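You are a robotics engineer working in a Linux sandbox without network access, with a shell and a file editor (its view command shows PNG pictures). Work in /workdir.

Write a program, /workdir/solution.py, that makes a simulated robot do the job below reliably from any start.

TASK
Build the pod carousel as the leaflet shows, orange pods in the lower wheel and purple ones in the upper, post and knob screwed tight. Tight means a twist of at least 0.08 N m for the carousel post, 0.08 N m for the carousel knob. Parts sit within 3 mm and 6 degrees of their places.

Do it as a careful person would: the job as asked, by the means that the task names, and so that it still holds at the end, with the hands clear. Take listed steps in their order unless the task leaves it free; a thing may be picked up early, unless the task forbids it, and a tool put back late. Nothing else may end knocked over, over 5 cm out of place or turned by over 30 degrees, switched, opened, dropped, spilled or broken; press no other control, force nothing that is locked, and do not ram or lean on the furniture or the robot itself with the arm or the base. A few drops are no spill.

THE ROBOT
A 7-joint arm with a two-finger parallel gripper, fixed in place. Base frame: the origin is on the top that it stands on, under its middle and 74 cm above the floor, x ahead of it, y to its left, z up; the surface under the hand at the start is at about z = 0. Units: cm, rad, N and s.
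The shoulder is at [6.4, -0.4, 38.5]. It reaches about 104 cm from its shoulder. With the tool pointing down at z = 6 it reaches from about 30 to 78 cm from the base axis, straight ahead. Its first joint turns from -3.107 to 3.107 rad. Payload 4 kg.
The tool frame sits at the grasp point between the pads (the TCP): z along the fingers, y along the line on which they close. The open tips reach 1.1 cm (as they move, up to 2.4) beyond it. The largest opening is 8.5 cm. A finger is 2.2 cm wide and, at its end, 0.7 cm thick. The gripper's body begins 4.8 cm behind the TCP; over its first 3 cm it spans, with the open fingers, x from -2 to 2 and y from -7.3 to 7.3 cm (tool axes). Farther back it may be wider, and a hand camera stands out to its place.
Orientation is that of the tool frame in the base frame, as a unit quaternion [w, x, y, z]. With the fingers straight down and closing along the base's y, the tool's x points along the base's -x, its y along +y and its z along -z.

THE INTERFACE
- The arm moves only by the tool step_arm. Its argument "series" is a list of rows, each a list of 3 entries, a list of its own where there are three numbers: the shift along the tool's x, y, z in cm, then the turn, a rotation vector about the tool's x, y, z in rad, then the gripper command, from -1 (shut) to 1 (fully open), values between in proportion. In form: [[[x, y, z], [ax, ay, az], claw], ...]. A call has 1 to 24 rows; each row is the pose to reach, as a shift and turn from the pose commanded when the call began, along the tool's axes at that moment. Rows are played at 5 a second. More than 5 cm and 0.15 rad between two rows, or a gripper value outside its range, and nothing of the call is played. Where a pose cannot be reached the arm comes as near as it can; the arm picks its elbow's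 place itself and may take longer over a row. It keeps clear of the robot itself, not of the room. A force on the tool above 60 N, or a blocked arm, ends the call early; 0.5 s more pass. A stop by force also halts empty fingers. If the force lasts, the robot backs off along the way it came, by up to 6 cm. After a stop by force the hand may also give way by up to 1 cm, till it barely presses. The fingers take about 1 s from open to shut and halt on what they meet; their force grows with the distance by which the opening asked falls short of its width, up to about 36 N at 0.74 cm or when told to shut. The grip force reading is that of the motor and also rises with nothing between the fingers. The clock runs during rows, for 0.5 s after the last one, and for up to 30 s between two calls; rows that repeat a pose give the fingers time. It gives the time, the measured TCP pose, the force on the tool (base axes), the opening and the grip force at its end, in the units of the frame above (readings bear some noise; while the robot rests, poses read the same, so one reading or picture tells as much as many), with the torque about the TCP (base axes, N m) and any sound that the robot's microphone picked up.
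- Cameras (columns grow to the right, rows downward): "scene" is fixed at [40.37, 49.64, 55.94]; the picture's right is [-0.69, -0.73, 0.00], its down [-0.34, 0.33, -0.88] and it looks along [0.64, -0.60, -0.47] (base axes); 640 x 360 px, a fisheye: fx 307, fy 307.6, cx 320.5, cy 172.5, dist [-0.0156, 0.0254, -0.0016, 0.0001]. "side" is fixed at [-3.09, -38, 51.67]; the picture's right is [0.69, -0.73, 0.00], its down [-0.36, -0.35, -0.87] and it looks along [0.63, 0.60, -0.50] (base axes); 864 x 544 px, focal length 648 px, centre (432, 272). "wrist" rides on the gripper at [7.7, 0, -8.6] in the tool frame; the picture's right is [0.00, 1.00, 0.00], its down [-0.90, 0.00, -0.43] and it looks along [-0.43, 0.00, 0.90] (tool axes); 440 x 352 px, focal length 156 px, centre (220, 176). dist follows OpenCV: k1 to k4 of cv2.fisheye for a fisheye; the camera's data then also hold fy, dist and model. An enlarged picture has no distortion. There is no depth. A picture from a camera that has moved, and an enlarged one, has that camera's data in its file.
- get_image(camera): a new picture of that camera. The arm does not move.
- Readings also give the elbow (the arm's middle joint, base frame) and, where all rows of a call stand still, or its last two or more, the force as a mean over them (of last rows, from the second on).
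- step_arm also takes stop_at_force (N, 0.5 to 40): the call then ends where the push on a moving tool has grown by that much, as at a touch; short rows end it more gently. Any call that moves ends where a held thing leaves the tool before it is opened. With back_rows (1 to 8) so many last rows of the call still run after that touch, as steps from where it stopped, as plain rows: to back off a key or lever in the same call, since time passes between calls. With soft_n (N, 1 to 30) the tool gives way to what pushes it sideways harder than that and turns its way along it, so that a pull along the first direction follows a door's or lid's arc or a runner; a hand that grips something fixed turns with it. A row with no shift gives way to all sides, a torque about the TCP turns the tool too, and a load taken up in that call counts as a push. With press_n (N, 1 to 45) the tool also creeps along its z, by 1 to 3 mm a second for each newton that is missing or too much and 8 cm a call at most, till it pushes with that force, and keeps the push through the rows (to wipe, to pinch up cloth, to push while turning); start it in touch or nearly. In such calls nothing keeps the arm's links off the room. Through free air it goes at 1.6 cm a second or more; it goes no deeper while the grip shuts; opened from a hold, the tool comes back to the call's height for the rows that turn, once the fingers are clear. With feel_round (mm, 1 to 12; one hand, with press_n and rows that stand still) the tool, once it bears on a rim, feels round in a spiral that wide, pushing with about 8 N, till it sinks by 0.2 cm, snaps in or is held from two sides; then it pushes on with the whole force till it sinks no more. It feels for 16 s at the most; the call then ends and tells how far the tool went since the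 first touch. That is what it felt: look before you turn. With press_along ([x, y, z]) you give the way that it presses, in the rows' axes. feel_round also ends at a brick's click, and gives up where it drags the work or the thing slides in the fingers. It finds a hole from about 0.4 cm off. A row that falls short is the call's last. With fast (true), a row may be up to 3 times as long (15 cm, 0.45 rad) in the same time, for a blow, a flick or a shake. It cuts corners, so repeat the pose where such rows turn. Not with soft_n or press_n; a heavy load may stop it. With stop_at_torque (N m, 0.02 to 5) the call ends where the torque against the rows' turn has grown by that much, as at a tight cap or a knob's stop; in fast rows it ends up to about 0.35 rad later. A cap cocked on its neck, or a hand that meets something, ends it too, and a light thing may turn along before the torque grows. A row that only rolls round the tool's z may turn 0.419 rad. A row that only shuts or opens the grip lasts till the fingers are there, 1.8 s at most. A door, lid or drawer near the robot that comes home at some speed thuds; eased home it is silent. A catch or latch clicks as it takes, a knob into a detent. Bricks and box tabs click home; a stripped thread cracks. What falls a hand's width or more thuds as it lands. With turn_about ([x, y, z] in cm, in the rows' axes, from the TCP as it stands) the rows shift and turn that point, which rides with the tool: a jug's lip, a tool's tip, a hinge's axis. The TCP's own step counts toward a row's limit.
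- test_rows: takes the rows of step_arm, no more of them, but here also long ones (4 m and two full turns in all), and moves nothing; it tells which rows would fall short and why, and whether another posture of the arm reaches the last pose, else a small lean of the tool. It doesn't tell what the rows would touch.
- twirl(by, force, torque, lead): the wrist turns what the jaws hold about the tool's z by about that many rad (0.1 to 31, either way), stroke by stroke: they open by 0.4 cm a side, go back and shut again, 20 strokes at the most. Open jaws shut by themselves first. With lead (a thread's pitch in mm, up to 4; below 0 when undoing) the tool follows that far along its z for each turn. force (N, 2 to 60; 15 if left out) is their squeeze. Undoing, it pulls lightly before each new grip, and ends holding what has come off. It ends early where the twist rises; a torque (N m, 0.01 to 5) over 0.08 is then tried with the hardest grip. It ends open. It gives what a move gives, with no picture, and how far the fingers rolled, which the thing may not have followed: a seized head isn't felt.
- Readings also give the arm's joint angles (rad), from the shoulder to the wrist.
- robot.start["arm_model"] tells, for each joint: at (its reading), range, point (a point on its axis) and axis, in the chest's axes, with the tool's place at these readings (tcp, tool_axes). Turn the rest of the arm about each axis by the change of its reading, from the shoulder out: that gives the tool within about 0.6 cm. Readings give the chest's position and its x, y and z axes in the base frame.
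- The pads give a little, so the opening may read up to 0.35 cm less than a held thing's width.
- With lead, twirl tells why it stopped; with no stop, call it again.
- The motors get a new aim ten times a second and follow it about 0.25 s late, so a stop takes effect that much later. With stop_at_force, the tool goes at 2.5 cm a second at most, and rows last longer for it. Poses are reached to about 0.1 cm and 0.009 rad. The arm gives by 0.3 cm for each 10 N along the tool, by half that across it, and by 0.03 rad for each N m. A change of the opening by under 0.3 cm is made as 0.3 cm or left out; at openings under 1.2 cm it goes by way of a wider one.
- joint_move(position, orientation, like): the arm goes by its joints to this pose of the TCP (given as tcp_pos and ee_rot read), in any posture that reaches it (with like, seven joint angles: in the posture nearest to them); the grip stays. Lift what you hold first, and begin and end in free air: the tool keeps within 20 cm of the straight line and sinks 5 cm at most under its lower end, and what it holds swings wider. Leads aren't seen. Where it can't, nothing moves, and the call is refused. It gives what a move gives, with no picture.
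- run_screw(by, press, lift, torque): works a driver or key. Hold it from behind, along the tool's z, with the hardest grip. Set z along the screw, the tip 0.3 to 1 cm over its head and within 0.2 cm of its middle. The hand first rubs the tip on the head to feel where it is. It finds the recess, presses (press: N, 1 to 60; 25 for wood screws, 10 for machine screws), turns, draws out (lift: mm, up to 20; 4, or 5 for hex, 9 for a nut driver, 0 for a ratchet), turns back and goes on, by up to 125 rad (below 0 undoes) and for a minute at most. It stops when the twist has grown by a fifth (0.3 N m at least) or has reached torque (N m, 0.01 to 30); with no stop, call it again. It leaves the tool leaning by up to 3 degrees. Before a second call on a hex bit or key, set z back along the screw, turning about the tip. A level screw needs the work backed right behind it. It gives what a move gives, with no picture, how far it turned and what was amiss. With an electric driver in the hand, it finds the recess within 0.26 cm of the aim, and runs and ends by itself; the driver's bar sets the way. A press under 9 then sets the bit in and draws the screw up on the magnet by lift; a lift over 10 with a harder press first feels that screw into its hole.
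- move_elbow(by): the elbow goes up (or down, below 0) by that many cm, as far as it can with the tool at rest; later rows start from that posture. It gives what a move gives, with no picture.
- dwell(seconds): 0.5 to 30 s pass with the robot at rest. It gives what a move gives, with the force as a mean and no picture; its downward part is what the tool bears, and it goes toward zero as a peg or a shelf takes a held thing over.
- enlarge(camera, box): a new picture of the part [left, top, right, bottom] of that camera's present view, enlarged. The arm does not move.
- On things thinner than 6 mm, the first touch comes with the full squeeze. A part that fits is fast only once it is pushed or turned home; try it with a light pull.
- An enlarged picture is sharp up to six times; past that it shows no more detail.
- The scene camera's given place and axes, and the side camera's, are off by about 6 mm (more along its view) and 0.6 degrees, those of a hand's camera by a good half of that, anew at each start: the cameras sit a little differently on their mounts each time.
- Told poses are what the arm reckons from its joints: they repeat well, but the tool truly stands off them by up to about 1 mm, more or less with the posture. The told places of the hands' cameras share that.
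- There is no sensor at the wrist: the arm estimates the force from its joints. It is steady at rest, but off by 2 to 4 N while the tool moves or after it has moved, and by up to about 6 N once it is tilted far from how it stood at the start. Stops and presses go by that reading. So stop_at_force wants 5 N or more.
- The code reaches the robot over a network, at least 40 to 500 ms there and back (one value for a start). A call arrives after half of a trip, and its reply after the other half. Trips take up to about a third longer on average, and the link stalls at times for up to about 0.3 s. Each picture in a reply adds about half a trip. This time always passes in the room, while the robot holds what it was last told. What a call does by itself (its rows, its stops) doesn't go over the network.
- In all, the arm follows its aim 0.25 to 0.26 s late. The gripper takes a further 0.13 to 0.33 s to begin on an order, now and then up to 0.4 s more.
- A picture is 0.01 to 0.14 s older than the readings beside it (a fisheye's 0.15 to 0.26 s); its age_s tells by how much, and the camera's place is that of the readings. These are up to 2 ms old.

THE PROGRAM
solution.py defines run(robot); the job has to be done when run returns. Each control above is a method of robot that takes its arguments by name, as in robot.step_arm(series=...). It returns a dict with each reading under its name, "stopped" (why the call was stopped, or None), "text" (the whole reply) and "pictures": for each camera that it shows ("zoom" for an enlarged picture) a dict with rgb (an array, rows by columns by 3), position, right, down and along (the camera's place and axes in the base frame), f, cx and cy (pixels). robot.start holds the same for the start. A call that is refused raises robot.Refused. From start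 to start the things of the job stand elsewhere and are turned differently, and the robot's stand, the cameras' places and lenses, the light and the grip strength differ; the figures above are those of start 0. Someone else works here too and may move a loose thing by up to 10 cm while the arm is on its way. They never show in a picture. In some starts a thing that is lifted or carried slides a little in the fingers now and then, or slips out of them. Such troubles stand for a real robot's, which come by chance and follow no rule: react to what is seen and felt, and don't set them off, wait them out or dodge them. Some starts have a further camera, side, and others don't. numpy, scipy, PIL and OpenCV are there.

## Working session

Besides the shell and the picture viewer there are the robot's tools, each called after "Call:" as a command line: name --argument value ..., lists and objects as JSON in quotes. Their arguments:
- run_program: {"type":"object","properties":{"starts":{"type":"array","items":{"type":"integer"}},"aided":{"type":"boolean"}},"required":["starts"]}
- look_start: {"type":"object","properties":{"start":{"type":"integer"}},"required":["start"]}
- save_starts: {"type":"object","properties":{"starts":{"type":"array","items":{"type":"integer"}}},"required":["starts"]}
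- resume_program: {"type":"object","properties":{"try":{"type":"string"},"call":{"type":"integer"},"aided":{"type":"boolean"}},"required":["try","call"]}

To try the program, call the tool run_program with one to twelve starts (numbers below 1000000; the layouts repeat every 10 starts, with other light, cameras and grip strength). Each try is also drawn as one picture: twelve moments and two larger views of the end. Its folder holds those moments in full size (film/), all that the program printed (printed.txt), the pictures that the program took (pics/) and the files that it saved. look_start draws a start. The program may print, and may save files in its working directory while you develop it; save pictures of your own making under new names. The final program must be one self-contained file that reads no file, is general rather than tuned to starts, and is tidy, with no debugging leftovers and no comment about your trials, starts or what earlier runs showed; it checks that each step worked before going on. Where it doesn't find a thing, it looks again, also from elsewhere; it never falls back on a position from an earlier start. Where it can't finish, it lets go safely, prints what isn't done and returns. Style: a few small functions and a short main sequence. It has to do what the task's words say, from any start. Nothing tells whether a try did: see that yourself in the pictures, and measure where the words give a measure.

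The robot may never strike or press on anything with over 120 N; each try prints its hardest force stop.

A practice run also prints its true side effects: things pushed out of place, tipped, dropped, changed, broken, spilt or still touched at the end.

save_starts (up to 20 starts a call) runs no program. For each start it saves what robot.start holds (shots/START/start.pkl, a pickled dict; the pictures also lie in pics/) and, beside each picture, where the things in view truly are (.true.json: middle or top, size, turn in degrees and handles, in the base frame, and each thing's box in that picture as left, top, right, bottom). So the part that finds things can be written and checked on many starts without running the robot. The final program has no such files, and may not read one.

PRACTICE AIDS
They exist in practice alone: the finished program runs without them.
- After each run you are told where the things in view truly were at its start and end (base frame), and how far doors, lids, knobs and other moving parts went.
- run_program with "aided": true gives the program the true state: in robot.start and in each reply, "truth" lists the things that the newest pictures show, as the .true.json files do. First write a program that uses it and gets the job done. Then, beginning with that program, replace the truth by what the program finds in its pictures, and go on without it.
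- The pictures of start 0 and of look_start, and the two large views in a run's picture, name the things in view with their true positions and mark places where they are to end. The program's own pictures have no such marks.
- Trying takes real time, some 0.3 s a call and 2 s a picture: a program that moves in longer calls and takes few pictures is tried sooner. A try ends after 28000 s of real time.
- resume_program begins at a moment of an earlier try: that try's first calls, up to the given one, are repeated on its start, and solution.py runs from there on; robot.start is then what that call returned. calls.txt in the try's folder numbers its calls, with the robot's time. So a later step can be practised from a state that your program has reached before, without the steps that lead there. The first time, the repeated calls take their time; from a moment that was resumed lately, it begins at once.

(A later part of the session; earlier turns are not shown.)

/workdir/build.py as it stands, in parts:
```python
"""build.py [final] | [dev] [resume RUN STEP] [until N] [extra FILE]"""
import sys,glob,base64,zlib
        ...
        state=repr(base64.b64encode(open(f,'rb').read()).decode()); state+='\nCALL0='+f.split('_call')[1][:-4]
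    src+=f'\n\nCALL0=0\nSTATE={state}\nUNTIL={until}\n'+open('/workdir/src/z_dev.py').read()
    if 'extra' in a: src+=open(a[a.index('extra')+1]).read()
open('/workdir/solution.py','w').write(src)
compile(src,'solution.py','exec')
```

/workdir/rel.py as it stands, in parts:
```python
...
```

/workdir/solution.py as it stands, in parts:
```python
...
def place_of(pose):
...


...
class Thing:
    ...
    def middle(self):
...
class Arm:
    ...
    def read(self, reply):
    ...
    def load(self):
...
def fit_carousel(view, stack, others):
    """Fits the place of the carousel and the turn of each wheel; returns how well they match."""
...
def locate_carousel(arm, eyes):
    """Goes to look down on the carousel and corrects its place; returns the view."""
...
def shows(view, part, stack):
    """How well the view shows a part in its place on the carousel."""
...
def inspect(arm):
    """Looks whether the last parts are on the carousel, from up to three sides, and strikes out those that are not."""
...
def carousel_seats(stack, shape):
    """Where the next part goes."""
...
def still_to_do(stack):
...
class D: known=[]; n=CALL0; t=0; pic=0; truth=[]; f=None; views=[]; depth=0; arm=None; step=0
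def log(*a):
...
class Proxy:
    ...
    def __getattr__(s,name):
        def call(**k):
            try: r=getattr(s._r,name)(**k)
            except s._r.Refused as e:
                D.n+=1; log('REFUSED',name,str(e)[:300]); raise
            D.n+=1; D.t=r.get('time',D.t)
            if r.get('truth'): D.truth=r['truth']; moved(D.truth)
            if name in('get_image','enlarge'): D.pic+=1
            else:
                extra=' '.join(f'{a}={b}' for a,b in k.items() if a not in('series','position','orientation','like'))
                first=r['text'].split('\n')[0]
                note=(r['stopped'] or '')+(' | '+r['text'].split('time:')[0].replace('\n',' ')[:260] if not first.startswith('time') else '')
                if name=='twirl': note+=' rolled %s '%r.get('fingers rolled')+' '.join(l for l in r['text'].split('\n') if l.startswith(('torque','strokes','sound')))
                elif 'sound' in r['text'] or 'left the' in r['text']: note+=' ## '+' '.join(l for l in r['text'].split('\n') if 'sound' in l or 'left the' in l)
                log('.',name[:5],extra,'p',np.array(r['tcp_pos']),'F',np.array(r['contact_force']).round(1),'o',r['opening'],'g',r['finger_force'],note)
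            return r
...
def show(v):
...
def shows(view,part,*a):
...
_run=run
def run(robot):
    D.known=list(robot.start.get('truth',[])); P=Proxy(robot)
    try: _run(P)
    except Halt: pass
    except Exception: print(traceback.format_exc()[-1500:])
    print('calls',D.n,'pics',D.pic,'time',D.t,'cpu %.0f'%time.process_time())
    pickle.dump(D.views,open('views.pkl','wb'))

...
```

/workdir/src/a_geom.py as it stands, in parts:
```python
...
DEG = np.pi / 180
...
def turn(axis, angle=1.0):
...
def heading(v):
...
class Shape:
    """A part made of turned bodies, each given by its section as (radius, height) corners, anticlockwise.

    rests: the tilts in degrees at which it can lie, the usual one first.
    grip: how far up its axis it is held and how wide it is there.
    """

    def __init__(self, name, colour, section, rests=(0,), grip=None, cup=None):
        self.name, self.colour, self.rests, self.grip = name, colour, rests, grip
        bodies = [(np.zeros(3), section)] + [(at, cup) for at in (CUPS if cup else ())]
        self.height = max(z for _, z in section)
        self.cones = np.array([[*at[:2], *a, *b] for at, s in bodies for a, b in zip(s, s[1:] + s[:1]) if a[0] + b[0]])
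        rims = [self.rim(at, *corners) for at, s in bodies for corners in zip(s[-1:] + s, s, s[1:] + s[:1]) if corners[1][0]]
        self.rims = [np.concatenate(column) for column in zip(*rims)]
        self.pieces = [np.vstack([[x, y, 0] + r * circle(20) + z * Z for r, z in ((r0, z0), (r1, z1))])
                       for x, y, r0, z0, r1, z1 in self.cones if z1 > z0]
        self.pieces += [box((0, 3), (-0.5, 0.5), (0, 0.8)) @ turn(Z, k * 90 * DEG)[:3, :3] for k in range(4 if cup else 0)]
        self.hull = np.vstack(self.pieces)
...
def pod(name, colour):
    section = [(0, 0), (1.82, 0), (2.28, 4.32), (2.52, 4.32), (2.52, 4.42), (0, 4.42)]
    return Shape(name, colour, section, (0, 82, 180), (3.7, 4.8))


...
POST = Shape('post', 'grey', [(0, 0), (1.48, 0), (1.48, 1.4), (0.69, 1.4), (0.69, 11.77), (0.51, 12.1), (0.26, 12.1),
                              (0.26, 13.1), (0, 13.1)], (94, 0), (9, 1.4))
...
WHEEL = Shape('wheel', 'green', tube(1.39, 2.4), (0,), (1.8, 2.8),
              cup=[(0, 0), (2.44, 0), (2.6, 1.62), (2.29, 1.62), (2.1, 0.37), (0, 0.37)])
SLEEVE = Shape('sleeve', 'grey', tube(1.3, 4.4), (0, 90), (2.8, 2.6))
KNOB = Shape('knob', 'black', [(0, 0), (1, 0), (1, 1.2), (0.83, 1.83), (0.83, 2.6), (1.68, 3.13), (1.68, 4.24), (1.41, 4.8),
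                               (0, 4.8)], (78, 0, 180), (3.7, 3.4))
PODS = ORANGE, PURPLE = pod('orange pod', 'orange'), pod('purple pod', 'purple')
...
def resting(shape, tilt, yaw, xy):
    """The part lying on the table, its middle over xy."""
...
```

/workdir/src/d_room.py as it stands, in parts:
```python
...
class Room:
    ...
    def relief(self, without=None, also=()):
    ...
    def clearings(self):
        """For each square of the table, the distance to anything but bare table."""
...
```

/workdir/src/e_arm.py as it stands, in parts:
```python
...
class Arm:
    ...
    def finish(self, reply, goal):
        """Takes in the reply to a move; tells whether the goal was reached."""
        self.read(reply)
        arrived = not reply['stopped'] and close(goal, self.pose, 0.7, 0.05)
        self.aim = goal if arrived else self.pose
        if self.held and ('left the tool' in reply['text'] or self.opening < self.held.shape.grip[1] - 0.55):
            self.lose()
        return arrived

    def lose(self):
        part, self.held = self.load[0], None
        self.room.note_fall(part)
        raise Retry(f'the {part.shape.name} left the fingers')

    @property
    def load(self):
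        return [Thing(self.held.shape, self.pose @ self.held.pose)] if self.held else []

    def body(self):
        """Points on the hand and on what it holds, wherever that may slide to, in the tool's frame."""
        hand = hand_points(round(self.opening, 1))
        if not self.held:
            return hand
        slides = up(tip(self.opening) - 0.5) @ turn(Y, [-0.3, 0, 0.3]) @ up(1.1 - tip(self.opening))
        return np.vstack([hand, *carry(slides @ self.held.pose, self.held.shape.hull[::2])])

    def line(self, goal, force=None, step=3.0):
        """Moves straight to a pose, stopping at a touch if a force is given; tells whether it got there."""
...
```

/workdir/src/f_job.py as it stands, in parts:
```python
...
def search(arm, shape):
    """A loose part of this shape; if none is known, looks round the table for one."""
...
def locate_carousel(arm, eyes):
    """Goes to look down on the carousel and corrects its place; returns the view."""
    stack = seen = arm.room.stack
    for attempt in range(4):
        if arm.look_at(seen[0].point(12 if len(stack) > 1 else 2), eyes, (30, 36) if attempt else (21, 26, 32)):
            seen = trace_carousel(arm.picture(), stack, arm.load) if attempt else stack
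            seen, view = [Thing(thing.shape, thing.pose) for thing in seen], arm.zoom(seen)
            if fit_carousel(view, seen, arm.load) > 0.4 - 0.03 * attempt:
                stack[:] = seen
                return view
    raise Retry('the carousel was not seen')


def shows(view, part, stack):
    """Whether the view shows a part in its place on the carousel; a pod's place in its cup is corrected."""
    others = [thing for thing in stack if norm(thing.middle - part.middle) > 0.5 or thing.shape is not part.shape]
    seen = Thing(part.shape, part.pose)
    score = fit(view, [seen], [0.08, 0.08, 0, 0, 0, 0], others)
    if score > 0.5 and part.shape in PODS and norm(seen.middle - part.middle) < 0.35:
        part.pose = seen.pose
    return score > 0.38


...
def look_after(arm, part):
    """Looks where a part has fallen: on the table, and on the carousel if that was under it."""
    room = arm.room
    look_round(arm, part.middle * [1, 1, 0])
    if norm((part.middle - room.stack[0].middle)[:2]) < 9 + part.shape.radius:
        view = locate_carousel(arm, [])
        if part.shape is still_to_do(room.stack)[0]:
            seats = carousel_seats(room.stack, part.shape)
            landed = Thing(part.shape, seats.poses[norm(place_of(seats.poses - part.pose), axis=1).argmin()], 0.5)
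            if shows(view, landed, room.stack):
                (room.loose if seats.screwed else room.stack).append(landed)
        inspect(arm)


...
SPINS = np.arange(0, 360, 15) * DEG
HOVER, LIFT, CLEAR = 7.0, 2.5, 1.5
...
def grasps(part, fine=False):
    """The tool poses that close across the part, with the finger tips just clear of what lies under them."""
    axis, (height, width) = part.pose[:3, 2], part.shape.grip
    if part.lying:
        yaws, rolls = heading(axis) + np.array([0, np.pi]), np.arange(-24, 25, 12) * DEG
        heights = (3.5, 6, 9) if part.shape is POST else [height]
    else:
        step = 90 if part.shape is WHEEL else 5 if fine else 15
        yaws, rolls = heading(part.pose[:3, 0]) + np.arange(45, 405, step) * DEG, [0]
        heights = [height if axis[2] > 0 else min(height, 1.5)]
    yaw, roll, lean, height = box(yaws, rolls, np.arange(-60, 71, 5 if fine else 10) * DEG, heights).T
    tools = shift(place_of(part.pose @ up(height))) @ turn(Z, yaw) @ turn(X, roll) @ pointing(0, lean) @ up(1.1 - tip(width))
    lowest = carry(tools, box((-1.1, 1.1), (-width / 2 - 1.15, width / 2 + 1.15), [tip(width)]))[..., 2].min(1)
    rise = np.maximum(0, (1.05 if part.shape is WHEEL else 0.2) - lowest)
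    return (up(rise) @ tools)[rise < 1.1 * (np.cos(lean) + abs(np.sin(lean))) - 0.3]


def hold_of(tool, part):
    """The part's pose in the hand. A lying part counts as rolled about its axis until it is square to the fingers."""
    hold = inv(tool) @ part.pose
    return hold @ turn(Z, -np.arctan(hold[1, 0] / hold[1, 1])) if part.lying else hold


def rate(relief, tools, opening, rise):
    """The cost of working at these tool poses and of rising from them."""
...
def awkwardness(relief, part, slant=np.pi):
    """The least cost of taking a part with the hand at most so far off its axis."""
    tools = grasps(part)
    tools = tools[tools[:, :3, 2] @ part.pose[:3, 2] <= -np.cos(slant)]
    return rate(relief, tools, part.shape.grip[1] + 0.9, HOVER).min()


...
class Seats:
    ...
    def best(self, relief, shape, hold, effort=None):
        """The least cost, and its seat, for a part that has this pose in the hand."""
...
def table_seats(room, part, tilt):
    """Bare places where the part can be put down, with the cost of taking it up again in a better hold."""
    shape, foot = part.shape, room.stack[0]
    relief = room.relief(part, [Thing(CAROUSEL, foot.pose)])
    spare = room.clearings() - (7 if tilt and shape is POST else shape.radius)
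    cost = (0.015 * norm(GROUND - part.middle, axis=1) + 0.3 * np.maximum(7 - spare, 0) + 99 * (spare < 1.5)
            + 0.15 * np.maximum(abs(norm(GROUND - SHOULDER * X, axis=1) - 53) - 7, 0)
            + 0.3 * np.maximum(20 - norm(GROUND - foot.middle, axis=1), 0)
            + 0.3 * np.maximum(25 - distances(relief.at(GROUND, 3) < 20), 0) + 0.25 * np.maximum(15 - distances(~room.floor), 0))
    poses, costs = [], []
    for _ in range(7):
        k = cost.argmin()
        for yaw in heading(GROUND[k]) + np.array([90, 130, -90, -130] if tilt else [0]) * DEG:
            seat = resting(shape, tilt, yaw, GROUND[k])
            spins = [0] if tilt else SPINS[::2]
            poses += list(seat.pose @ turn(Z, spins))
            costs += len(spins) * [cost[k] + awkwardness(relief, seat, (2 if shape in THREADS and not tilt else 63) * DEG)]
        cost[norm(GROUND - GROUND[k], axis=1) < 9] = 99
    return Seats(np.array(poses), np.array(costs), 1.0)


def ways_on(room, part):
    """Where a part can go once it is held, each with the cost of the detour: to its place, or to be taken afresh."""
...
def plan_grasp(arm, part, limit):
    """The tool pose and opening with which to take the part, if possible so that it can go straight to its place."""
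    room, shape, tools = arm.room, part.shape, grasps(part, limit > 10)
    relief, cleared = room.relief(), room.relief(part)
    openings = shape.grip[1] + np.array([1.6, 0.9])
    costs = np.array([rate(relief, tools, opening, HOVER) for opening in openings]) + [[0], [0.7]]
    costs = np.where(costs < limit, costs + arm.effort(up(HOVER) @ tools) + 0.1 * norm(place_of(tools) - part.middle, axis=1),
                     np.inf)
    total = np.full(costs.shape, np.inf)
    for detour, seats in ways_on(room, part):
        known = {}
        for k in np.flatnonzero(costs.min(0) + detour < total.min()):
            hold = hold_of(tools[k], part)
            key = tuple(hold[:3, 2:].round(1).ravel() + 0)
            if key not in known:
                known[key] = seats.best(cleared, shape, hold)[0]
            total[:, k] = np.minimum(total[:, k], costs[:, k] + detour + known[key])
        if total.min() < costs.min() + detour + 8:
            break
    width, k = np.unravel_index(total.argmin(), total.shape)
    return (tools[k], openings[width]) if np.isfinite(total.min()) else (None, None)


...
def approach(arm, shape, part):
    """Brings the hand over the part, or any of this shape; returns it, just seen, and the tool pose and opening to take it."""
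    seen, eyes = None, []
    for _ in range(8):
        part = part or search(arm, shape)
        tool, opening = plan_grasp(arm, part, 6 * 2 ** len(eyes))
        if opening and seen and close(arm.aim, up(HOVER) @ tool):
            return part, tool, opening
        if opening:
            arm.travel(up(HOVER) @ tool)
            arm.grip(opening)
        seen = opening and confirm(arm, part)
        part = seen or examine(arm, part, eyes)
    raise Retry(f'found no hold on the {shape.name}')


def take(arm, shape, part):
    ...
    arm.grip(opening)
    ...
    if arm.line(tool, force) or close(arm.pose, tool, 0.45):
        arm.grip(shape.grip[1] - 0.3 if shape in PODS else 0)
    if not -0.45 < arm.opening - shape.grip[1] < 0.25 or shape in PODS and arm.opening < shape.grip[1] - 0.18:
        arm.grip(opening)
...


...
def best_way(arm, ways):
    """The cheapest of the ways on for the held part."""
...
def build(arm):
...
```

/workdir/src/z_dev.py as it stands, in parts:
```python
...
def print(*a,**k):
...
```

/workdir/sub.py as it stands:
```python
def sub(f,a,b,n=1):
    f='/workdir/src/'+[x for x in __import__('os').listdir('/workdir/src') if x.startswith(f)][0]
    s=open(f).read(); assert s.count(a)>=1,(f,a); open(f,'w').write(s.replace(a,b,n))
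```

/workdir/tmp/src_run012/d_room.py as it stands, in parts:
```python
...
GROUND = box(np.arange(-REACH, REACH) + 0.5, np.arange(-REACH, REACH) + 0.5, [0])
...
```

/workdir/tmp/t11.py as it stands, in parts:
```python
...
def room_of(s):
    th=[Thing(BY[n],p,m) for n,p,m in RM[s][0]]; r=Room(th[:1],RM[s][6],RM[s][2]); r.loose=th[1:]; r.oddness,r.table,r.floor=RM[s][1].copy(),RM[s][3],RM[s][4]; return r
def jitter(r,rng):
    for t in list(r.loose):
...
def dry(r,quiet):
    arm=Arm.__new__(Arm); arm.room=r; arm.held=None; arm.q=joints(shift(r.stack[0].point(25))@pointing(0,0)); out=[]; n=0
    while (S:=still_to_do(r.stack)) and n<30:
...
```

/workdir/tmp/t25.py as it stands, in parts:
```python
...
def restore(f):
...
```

```bash
cd /workdir && cat > tmp/p3.py <<'E'
from sub import sub
sub('f','''            if fit_carousel(view, seen, arm.load) > 0.4 - 0.03 * attempt:''','''            if fit_carousel(view, seen, arm.load) > 0.37:''')
sub('f','''    return score > 0.38
''','''    return score > 0.41
''')
sub('f','''        view = locate_carousel(arm, [])
        if part.shape is still_to_do(room.stack)[0]:
            seats = carousel_seats(room.stack, part.shape)
            landed = Thing(part.shape, seats.poses[norm(place_of(seats.poses - part.pose), axis=1).argmin()], 0.5)
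            if shows(view, landed, room.stack):
                (room.loose if seats.screwed else room.stack).append(landed)
        inspect(arm)
''','''        view = locate_carousel(arm, [])
        if part.shape is still_to_do(room.stack)[0]:
            seats = carousel_seats(room.stack, part.shape)
            landed = Thing(part.shape, seats.poses[norm(place_of(seats.poses - part.pose), axis=1).argmin()], 0.5)
            if norm((landed.middle - part.middle)[:2]) < 1.5 and shows(view, landed, room.stack):
                (room.loose if seats.screwed else room.stack).append(landed)
        inspect(arm)
''')
sub('z','''        def call(**k):
            try:''','''        def call(**k):
            a=D.arm
            if D.inject and a and name in('joint_move','step_arm'):
                if a.held is not D.held: D.held=a.held; D.count=D.rng.integers(2,5) if a.held and D.rng.random()<D.inject else -1
                D.count-=1
                if D.count==0 and a.held and norm((a.load[0].middle-a.room.stack[0].middle)[:2])>13 and a.load[0].middle[2]<14:
                    log('INJECT drop',show(a.load[0]))
                    for c in((a.opening+1.2)/4.25-1,a.claw): s._r.step_arm(series=[[[0,0,0],[0,0,0],float(c)]]*2); D.n+=1
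            try:''')
sub('z','''            return r
        return call''','''            if TEST and name=='twirl' and k['by']>0 and 'rose to the torque' in r['text']:
                log('TEST before',[(t['name'][9:],t['yaw']) for t in D.truth if 'carousel' in t['name']]); call(by=-0.7,force=40,torque=0.08,lead=-k['lead'])
                log('TEST after',[(t['name'][9:],t['yaw']) for t in D.truth if 'carousel' in t['name']])
            return r
        return call''')
sub('z','step=0\n','step=0; inject=0; held=None; count=-1\n')
sub('z','''    try: _run(P)''','''    crc=zlib.crc32(robot.start['pictures']['wrist']['rgb'].tobytes()); D.rng=np.random.default_rng(crc)
    D.inject=INJECT if crc%100<SHARE else 0; log('inject',D.inject)
    try: _run(P)''')
s=open('build.py').read()
s=s.replace("""    src+=f'\\n\\nCALL0=0""","""    i=a.index('inject') if 'inject' in a else 0; src+='\\nINJECT,SHARE=%s,%s\\nTEST=%s'%(*(a[i+1:i+3] if i else (0,0)),'test' in a)
    src+=f'\\n\\nCALL0=0""")
open('build.py','w').write(s)
E
python tmp/p3.py && python build.py dev inject 0.3 50 test && grep -n "^INJECT\|^TEST" solution.py && export OMP_NUM_THREADS=1 && sed -i 's/arm.room=r; arm.held=None;/arm.room=r; arm.held=None; arm.failed=[]; arm.aim=up(99);/' tmp/t11.py && python tmp/t11.py 21 22 24 25 26 27 29; python -m pyflakes solution.py 2>&1 | head
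```

```text
1453:INJECT,SHARE=0.3,50
1454:TEST=True
21 16 
22 16 po* r35 y-130 l-30 ro11 7.7/2.6
24 16 
25 18 
26 16 be r89 y-38 l55 ro0 22.6/0.6
27 16 EARLY kn* r51 y9 l-15 ro0 0.7/1.7
29 17 kn* r28 y139 l-5 ro-23 13.2/3.6
python3.13: No module named pyflakes
```

```bash
cd /workdir && export OMP_NUM_THREADS=1 && cat > tmp/t35.py <<'E'
exec(open('lib.py').read())
def one(run,step,shape,tilt,rng):
    arm=restore(f'runs/{run}/state_{step}_*'); r=arm.room; r.loose=[t for t in r.loose if t.shape is not shape]; c=r.clearings()
    G=GROUND[(c>(7.5 if shape is POST else 4))&(norm(GROUND-r.stack[0].middle,axis=1)<38)&(norm(GROUND-r.stack[0].middle,axis=1)>11)]
    p=resting(shape,tilt,rng.uniform(0,7),G[rng.integers(len(G))]); p.match=.5; r.loose.append(p); out=[f'{shape.name[:4]}{tilt} {p.middle[:2].round()}']
    for n in range(6):
        part=search(arm,shape)
        for lim in(6,12,24,48,96):
            tool,op=plan_grasp(arm,part,lim)
            if op: break
        else: return ' '.join(out)+' NOGRASP'
        r.loose.remove(part); arm.held=Thing(shape,hold_of(tool,part)); d,seats=best_way(arm,ways_on(r,part)); c,seat=seats.best(r.relief(),shape,arm.held.pose); arm.held=None
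        out.append('L%d d%d c%.0f'%(lim,d,c))
        if not d: return ' '.join(out)
        r.loose.append(Thing(shape,seat,.5))
    return ' '.join(out)+' LOOP'
rng=np.random.default_rng(int(sys.argv[1]))
for run in ('012_start30','012_start35','012_start46'):
    for step,shape,tilt in ((1,POST,94),(5,ORANGE,82),(5,ORANGE,180),(8,SLEEVE,90),(11,PURPLE,82),(11,PURPLE,180),(14,KNOB,78),(14,KNOB,180)):
        print(run[-2:],one(run,step,shape,tilt,rng),flush=True)
E
time python tmp/t35.py 0
```

```text
30 post94 [38. 34.] L6 d8 c1 L6 d0 c0
30 oran82 [ 40. -14.] L6 d0 c1
30 oran180 [32. 38.] NOGRASP
30 slee90 [66. 48.] L6 d18 c1 L6 d0 c3
30 purp82 [82. 40.] L6 d0 c1
30 purp180 [64. 10.] NOGRASP
30 knob78 [36.  8.] L12 d8 c3 L6 d0 c0
30 knob180 [68. 34.] NOGRASP
35 post94 [ 40. -40.] L6 d8 c1 L6 d0 c0
35 oran82 [ -4. -22.] L6 d0 c1
35 oran180 [  4. -26.] NOGRASP
35 slee90 [ 44. -36.] L6 d0 c2
35 purp82 [ 22. -28.] L6 d0 c3
35 purp180 [ 18. -32.] NOGRASP
35 knob78 [-18. -46.] L6 d8 c1 L6 d0 c0
35 knob180 [ 32. -60.] NOGRASP
46 post94 [74. 26.] L6 d8 c2 L6 d0 c0
46 oran82 [42. 38.] L6 d0 c1
46 oran180 [42.  2.] NOGRASP
46 slee90 [58. -4.] L6 d8 c2 L6 d0 c1
46 purp82 [60. 28.] L6 d0 c2
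46 purp180 [38. 34.] NOGRASP
46 knob78 [70. 38.] L6 d8 c1 L6 d0 c0
46 knob180 [ 46. -24.] NOGRASP
real	0m39.194s
user	0m35.051s
sys	0m4.126s
```

```bash
cd /workdir && cat > tmp/p4.py <<'E'
from sub import sub
sub('a','''    grip: how far up its axis it is held and how wide it is there.
    """

    def __init__(self, name, colour, section, rests=(0,), grip=None, cup=None):
        self.name, self.colour, self.rests, self.grip = name, colour, rests, grip
''','''    grip: how far up its axis it is held and how wide it is there. grip_over: the same when it stands on its head.
    """

    def __init__(self, name, colour, section, rests=(0,), grip=None, grip_over=None, cup=None):
        self.name, self.colour, self.rests, self.grip, self.grip_over = name, colour, rests, grip, grip_over or grip
''')
sub('a','(0, 82, 180), (3.7, 4.8))','(0, 82, 180), (3.7, 4.8), (3.2, 4.25))')
sub('a','''    @property
    def pieces(self):''','''    @property
    def grip(self):
        return self.shape.grip if self.pose[2, 2] > -0.7 else self.shape.grip_over

    @property
    def pieces(self):''')
sub('e','self.opening < self.held.shape.grip[1] - 0.55','self.opening < self.held.shape.grip_over[1] - 0.55')
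sub('f','''    axis, (height, width) = part.pose[:3, 2], part.shape.grip
''','''    axis, (height, width) = part.pose[:3, 2], part.grip
''')
sub('f','''        yaws, rolls = heading(part.pose[:3, 0]) + np.arange(45, 405, step) * DEG, [0]
        heights = [height if axis[2] > 0 else min(height, 1.5)]
''','''        yaws, rolls, heights = heading(part.pose[:3, 0]) + np.arange(45, 405, step) * DEG, [0], [height]
''')
sub('f','''    """The part's pose in the hand. A lying part counts as rolled about its axis until it is square to the fingers."""
    hold = inv(tool) @ part.pose
    return hold @ turn(Z, -np.arctan(hold[1, 0] / hold[1, 1])) if part.lying else hold
''','''    """The part's pose in the hand. A round part counts as turned about its axis until it is square to the fingers."""
    hold = inv(tool) @ part.pose
    return hold if part.shape is WHEEL else hold @ turn(Z, -np.arctan2(hold[1, 0], hold[1, 1]))
''')
sub('f','rate(relief, tools, part.shape.grip[1] + 0.9, HOVER)','rate(relief, tools, part.grip[1] + 0.9, HOVER)')
sub('f','spins = [0] if tilt else SPINS[::2]','spins = SPINS[::12 if tilt else 2]')
sub('f','openings = shape.grip[1] + np.array','openings = part.grip[1] + np.array')
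sub('f','''    arm.grip(opening)
    force = 7 if''','''    width = part.grip[1]
    arm.grip(opening)
    force = 7 if''')
sub('f','''        arm.grip(shape.grip[1] - 0.3 if shape in PODS else 0)
    if not -0.45 < arm.opening - shape.grip[1] < 0.25 or shape in PODS and arm.opening < shape.grip[1] - 0.18:''','''        arm.grip(width - 0.3 if shape in PODS else 0)
    if not (-0.18 if shape in PODS else -0.45) < arm.opening - width < 0.3:''')
E
python tmp/p4.py; export OMP_NUM_THREADS=1; python tmp/t35.py 1;  python tmp/t11.py 21 24 25 29
```

```text
30 post94 [50. 48.] L6 d8 c1 L6 d0 c0
30 oran82 [82. 34.] L6 d18 c1 L6 d0 c1
30 oran180 [ 38. -14.] L6 d18 c2 L6 d0 c1
30 slee90 [40. 44.] L6 d0 c2
30 purp82 [36. 30.] L6 d0 c1
30 purp180 [ 44. -10.] L6 d18 c2 L6 d0 c1
30 knob78 [72. 18.] L6 d8 c2 L6 d0 c0
30 knob180 [64. 32.] L6 d18 c1 L6 d8 c1 L6 d0 c0
35 post94 [ 38. -44.] L6 d8 c1 L6 d0 c0
35 oran82 [ 42. -58.] L6 d0 c0
35 oran180 [ 52. -50.] L6 d18 c1 L6 d0 c1
35 slee90 [ 14. -32.] L6 d18 c1 L6 d0 c2
35 purp82 [ 24. -74.] L6 d0 c1
35 purp180 [  2. -24.] L6 d18 c1 L6 d0 c1
35 knob78 [ 24. -70.] L6 d8 c1 L6 d0 c0
35 knob180 [ 24. -42.] L6 d18 c1 L6 d8 c1 L6 d0 c0
46 post94 [22. -2.] L6 d8 c2 L6 d0 c0
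46 oran82 [62. 20.] L6 d0 c2
46 oran180 [62. 22.] L6 d18 c1 L6 d0 c1
46 slee90 [26.  4.] L6 d0 c3
46 purp82 [34.  8.] L12 d0 c4
46 purp180 [26.  8.] L6 d18 c1 L6 d0 c2
46 knob78 [ 38. -14.] L6 d8 c1 L6 d0 c0
46 knob180 [52. 30.] L6 d18 c1 L6 d8 c1 L6 d0 c0
21 16 
24 16 
25 18 
29 17 kn* r28 y139 l-5 ro-23 13.2/3.6
```

```bash
cd /workdir && cat > tmp/p5.py <<'E'
from sub import sub
sub('e','''        if self.held and ('left the tool' in reply['text'] or self.opening < self.held.shape.grip_over[1] - 0.55):
''','''        slack = reply['finger_force'] < 3 and self.opening < 4.25 * (self.claw + 1) + 0.1
        if self.held and ('left the tool' in reply['text'] or slack or self.opening < self.held.shape.grip_over[1] - 0.55):
''')
E
python tmp/p5.py; python build.py dev inject 0.3 50 test; rm -rf tmp/src_last; cp -r src tmp/src_last
```

```text
(no output)
```

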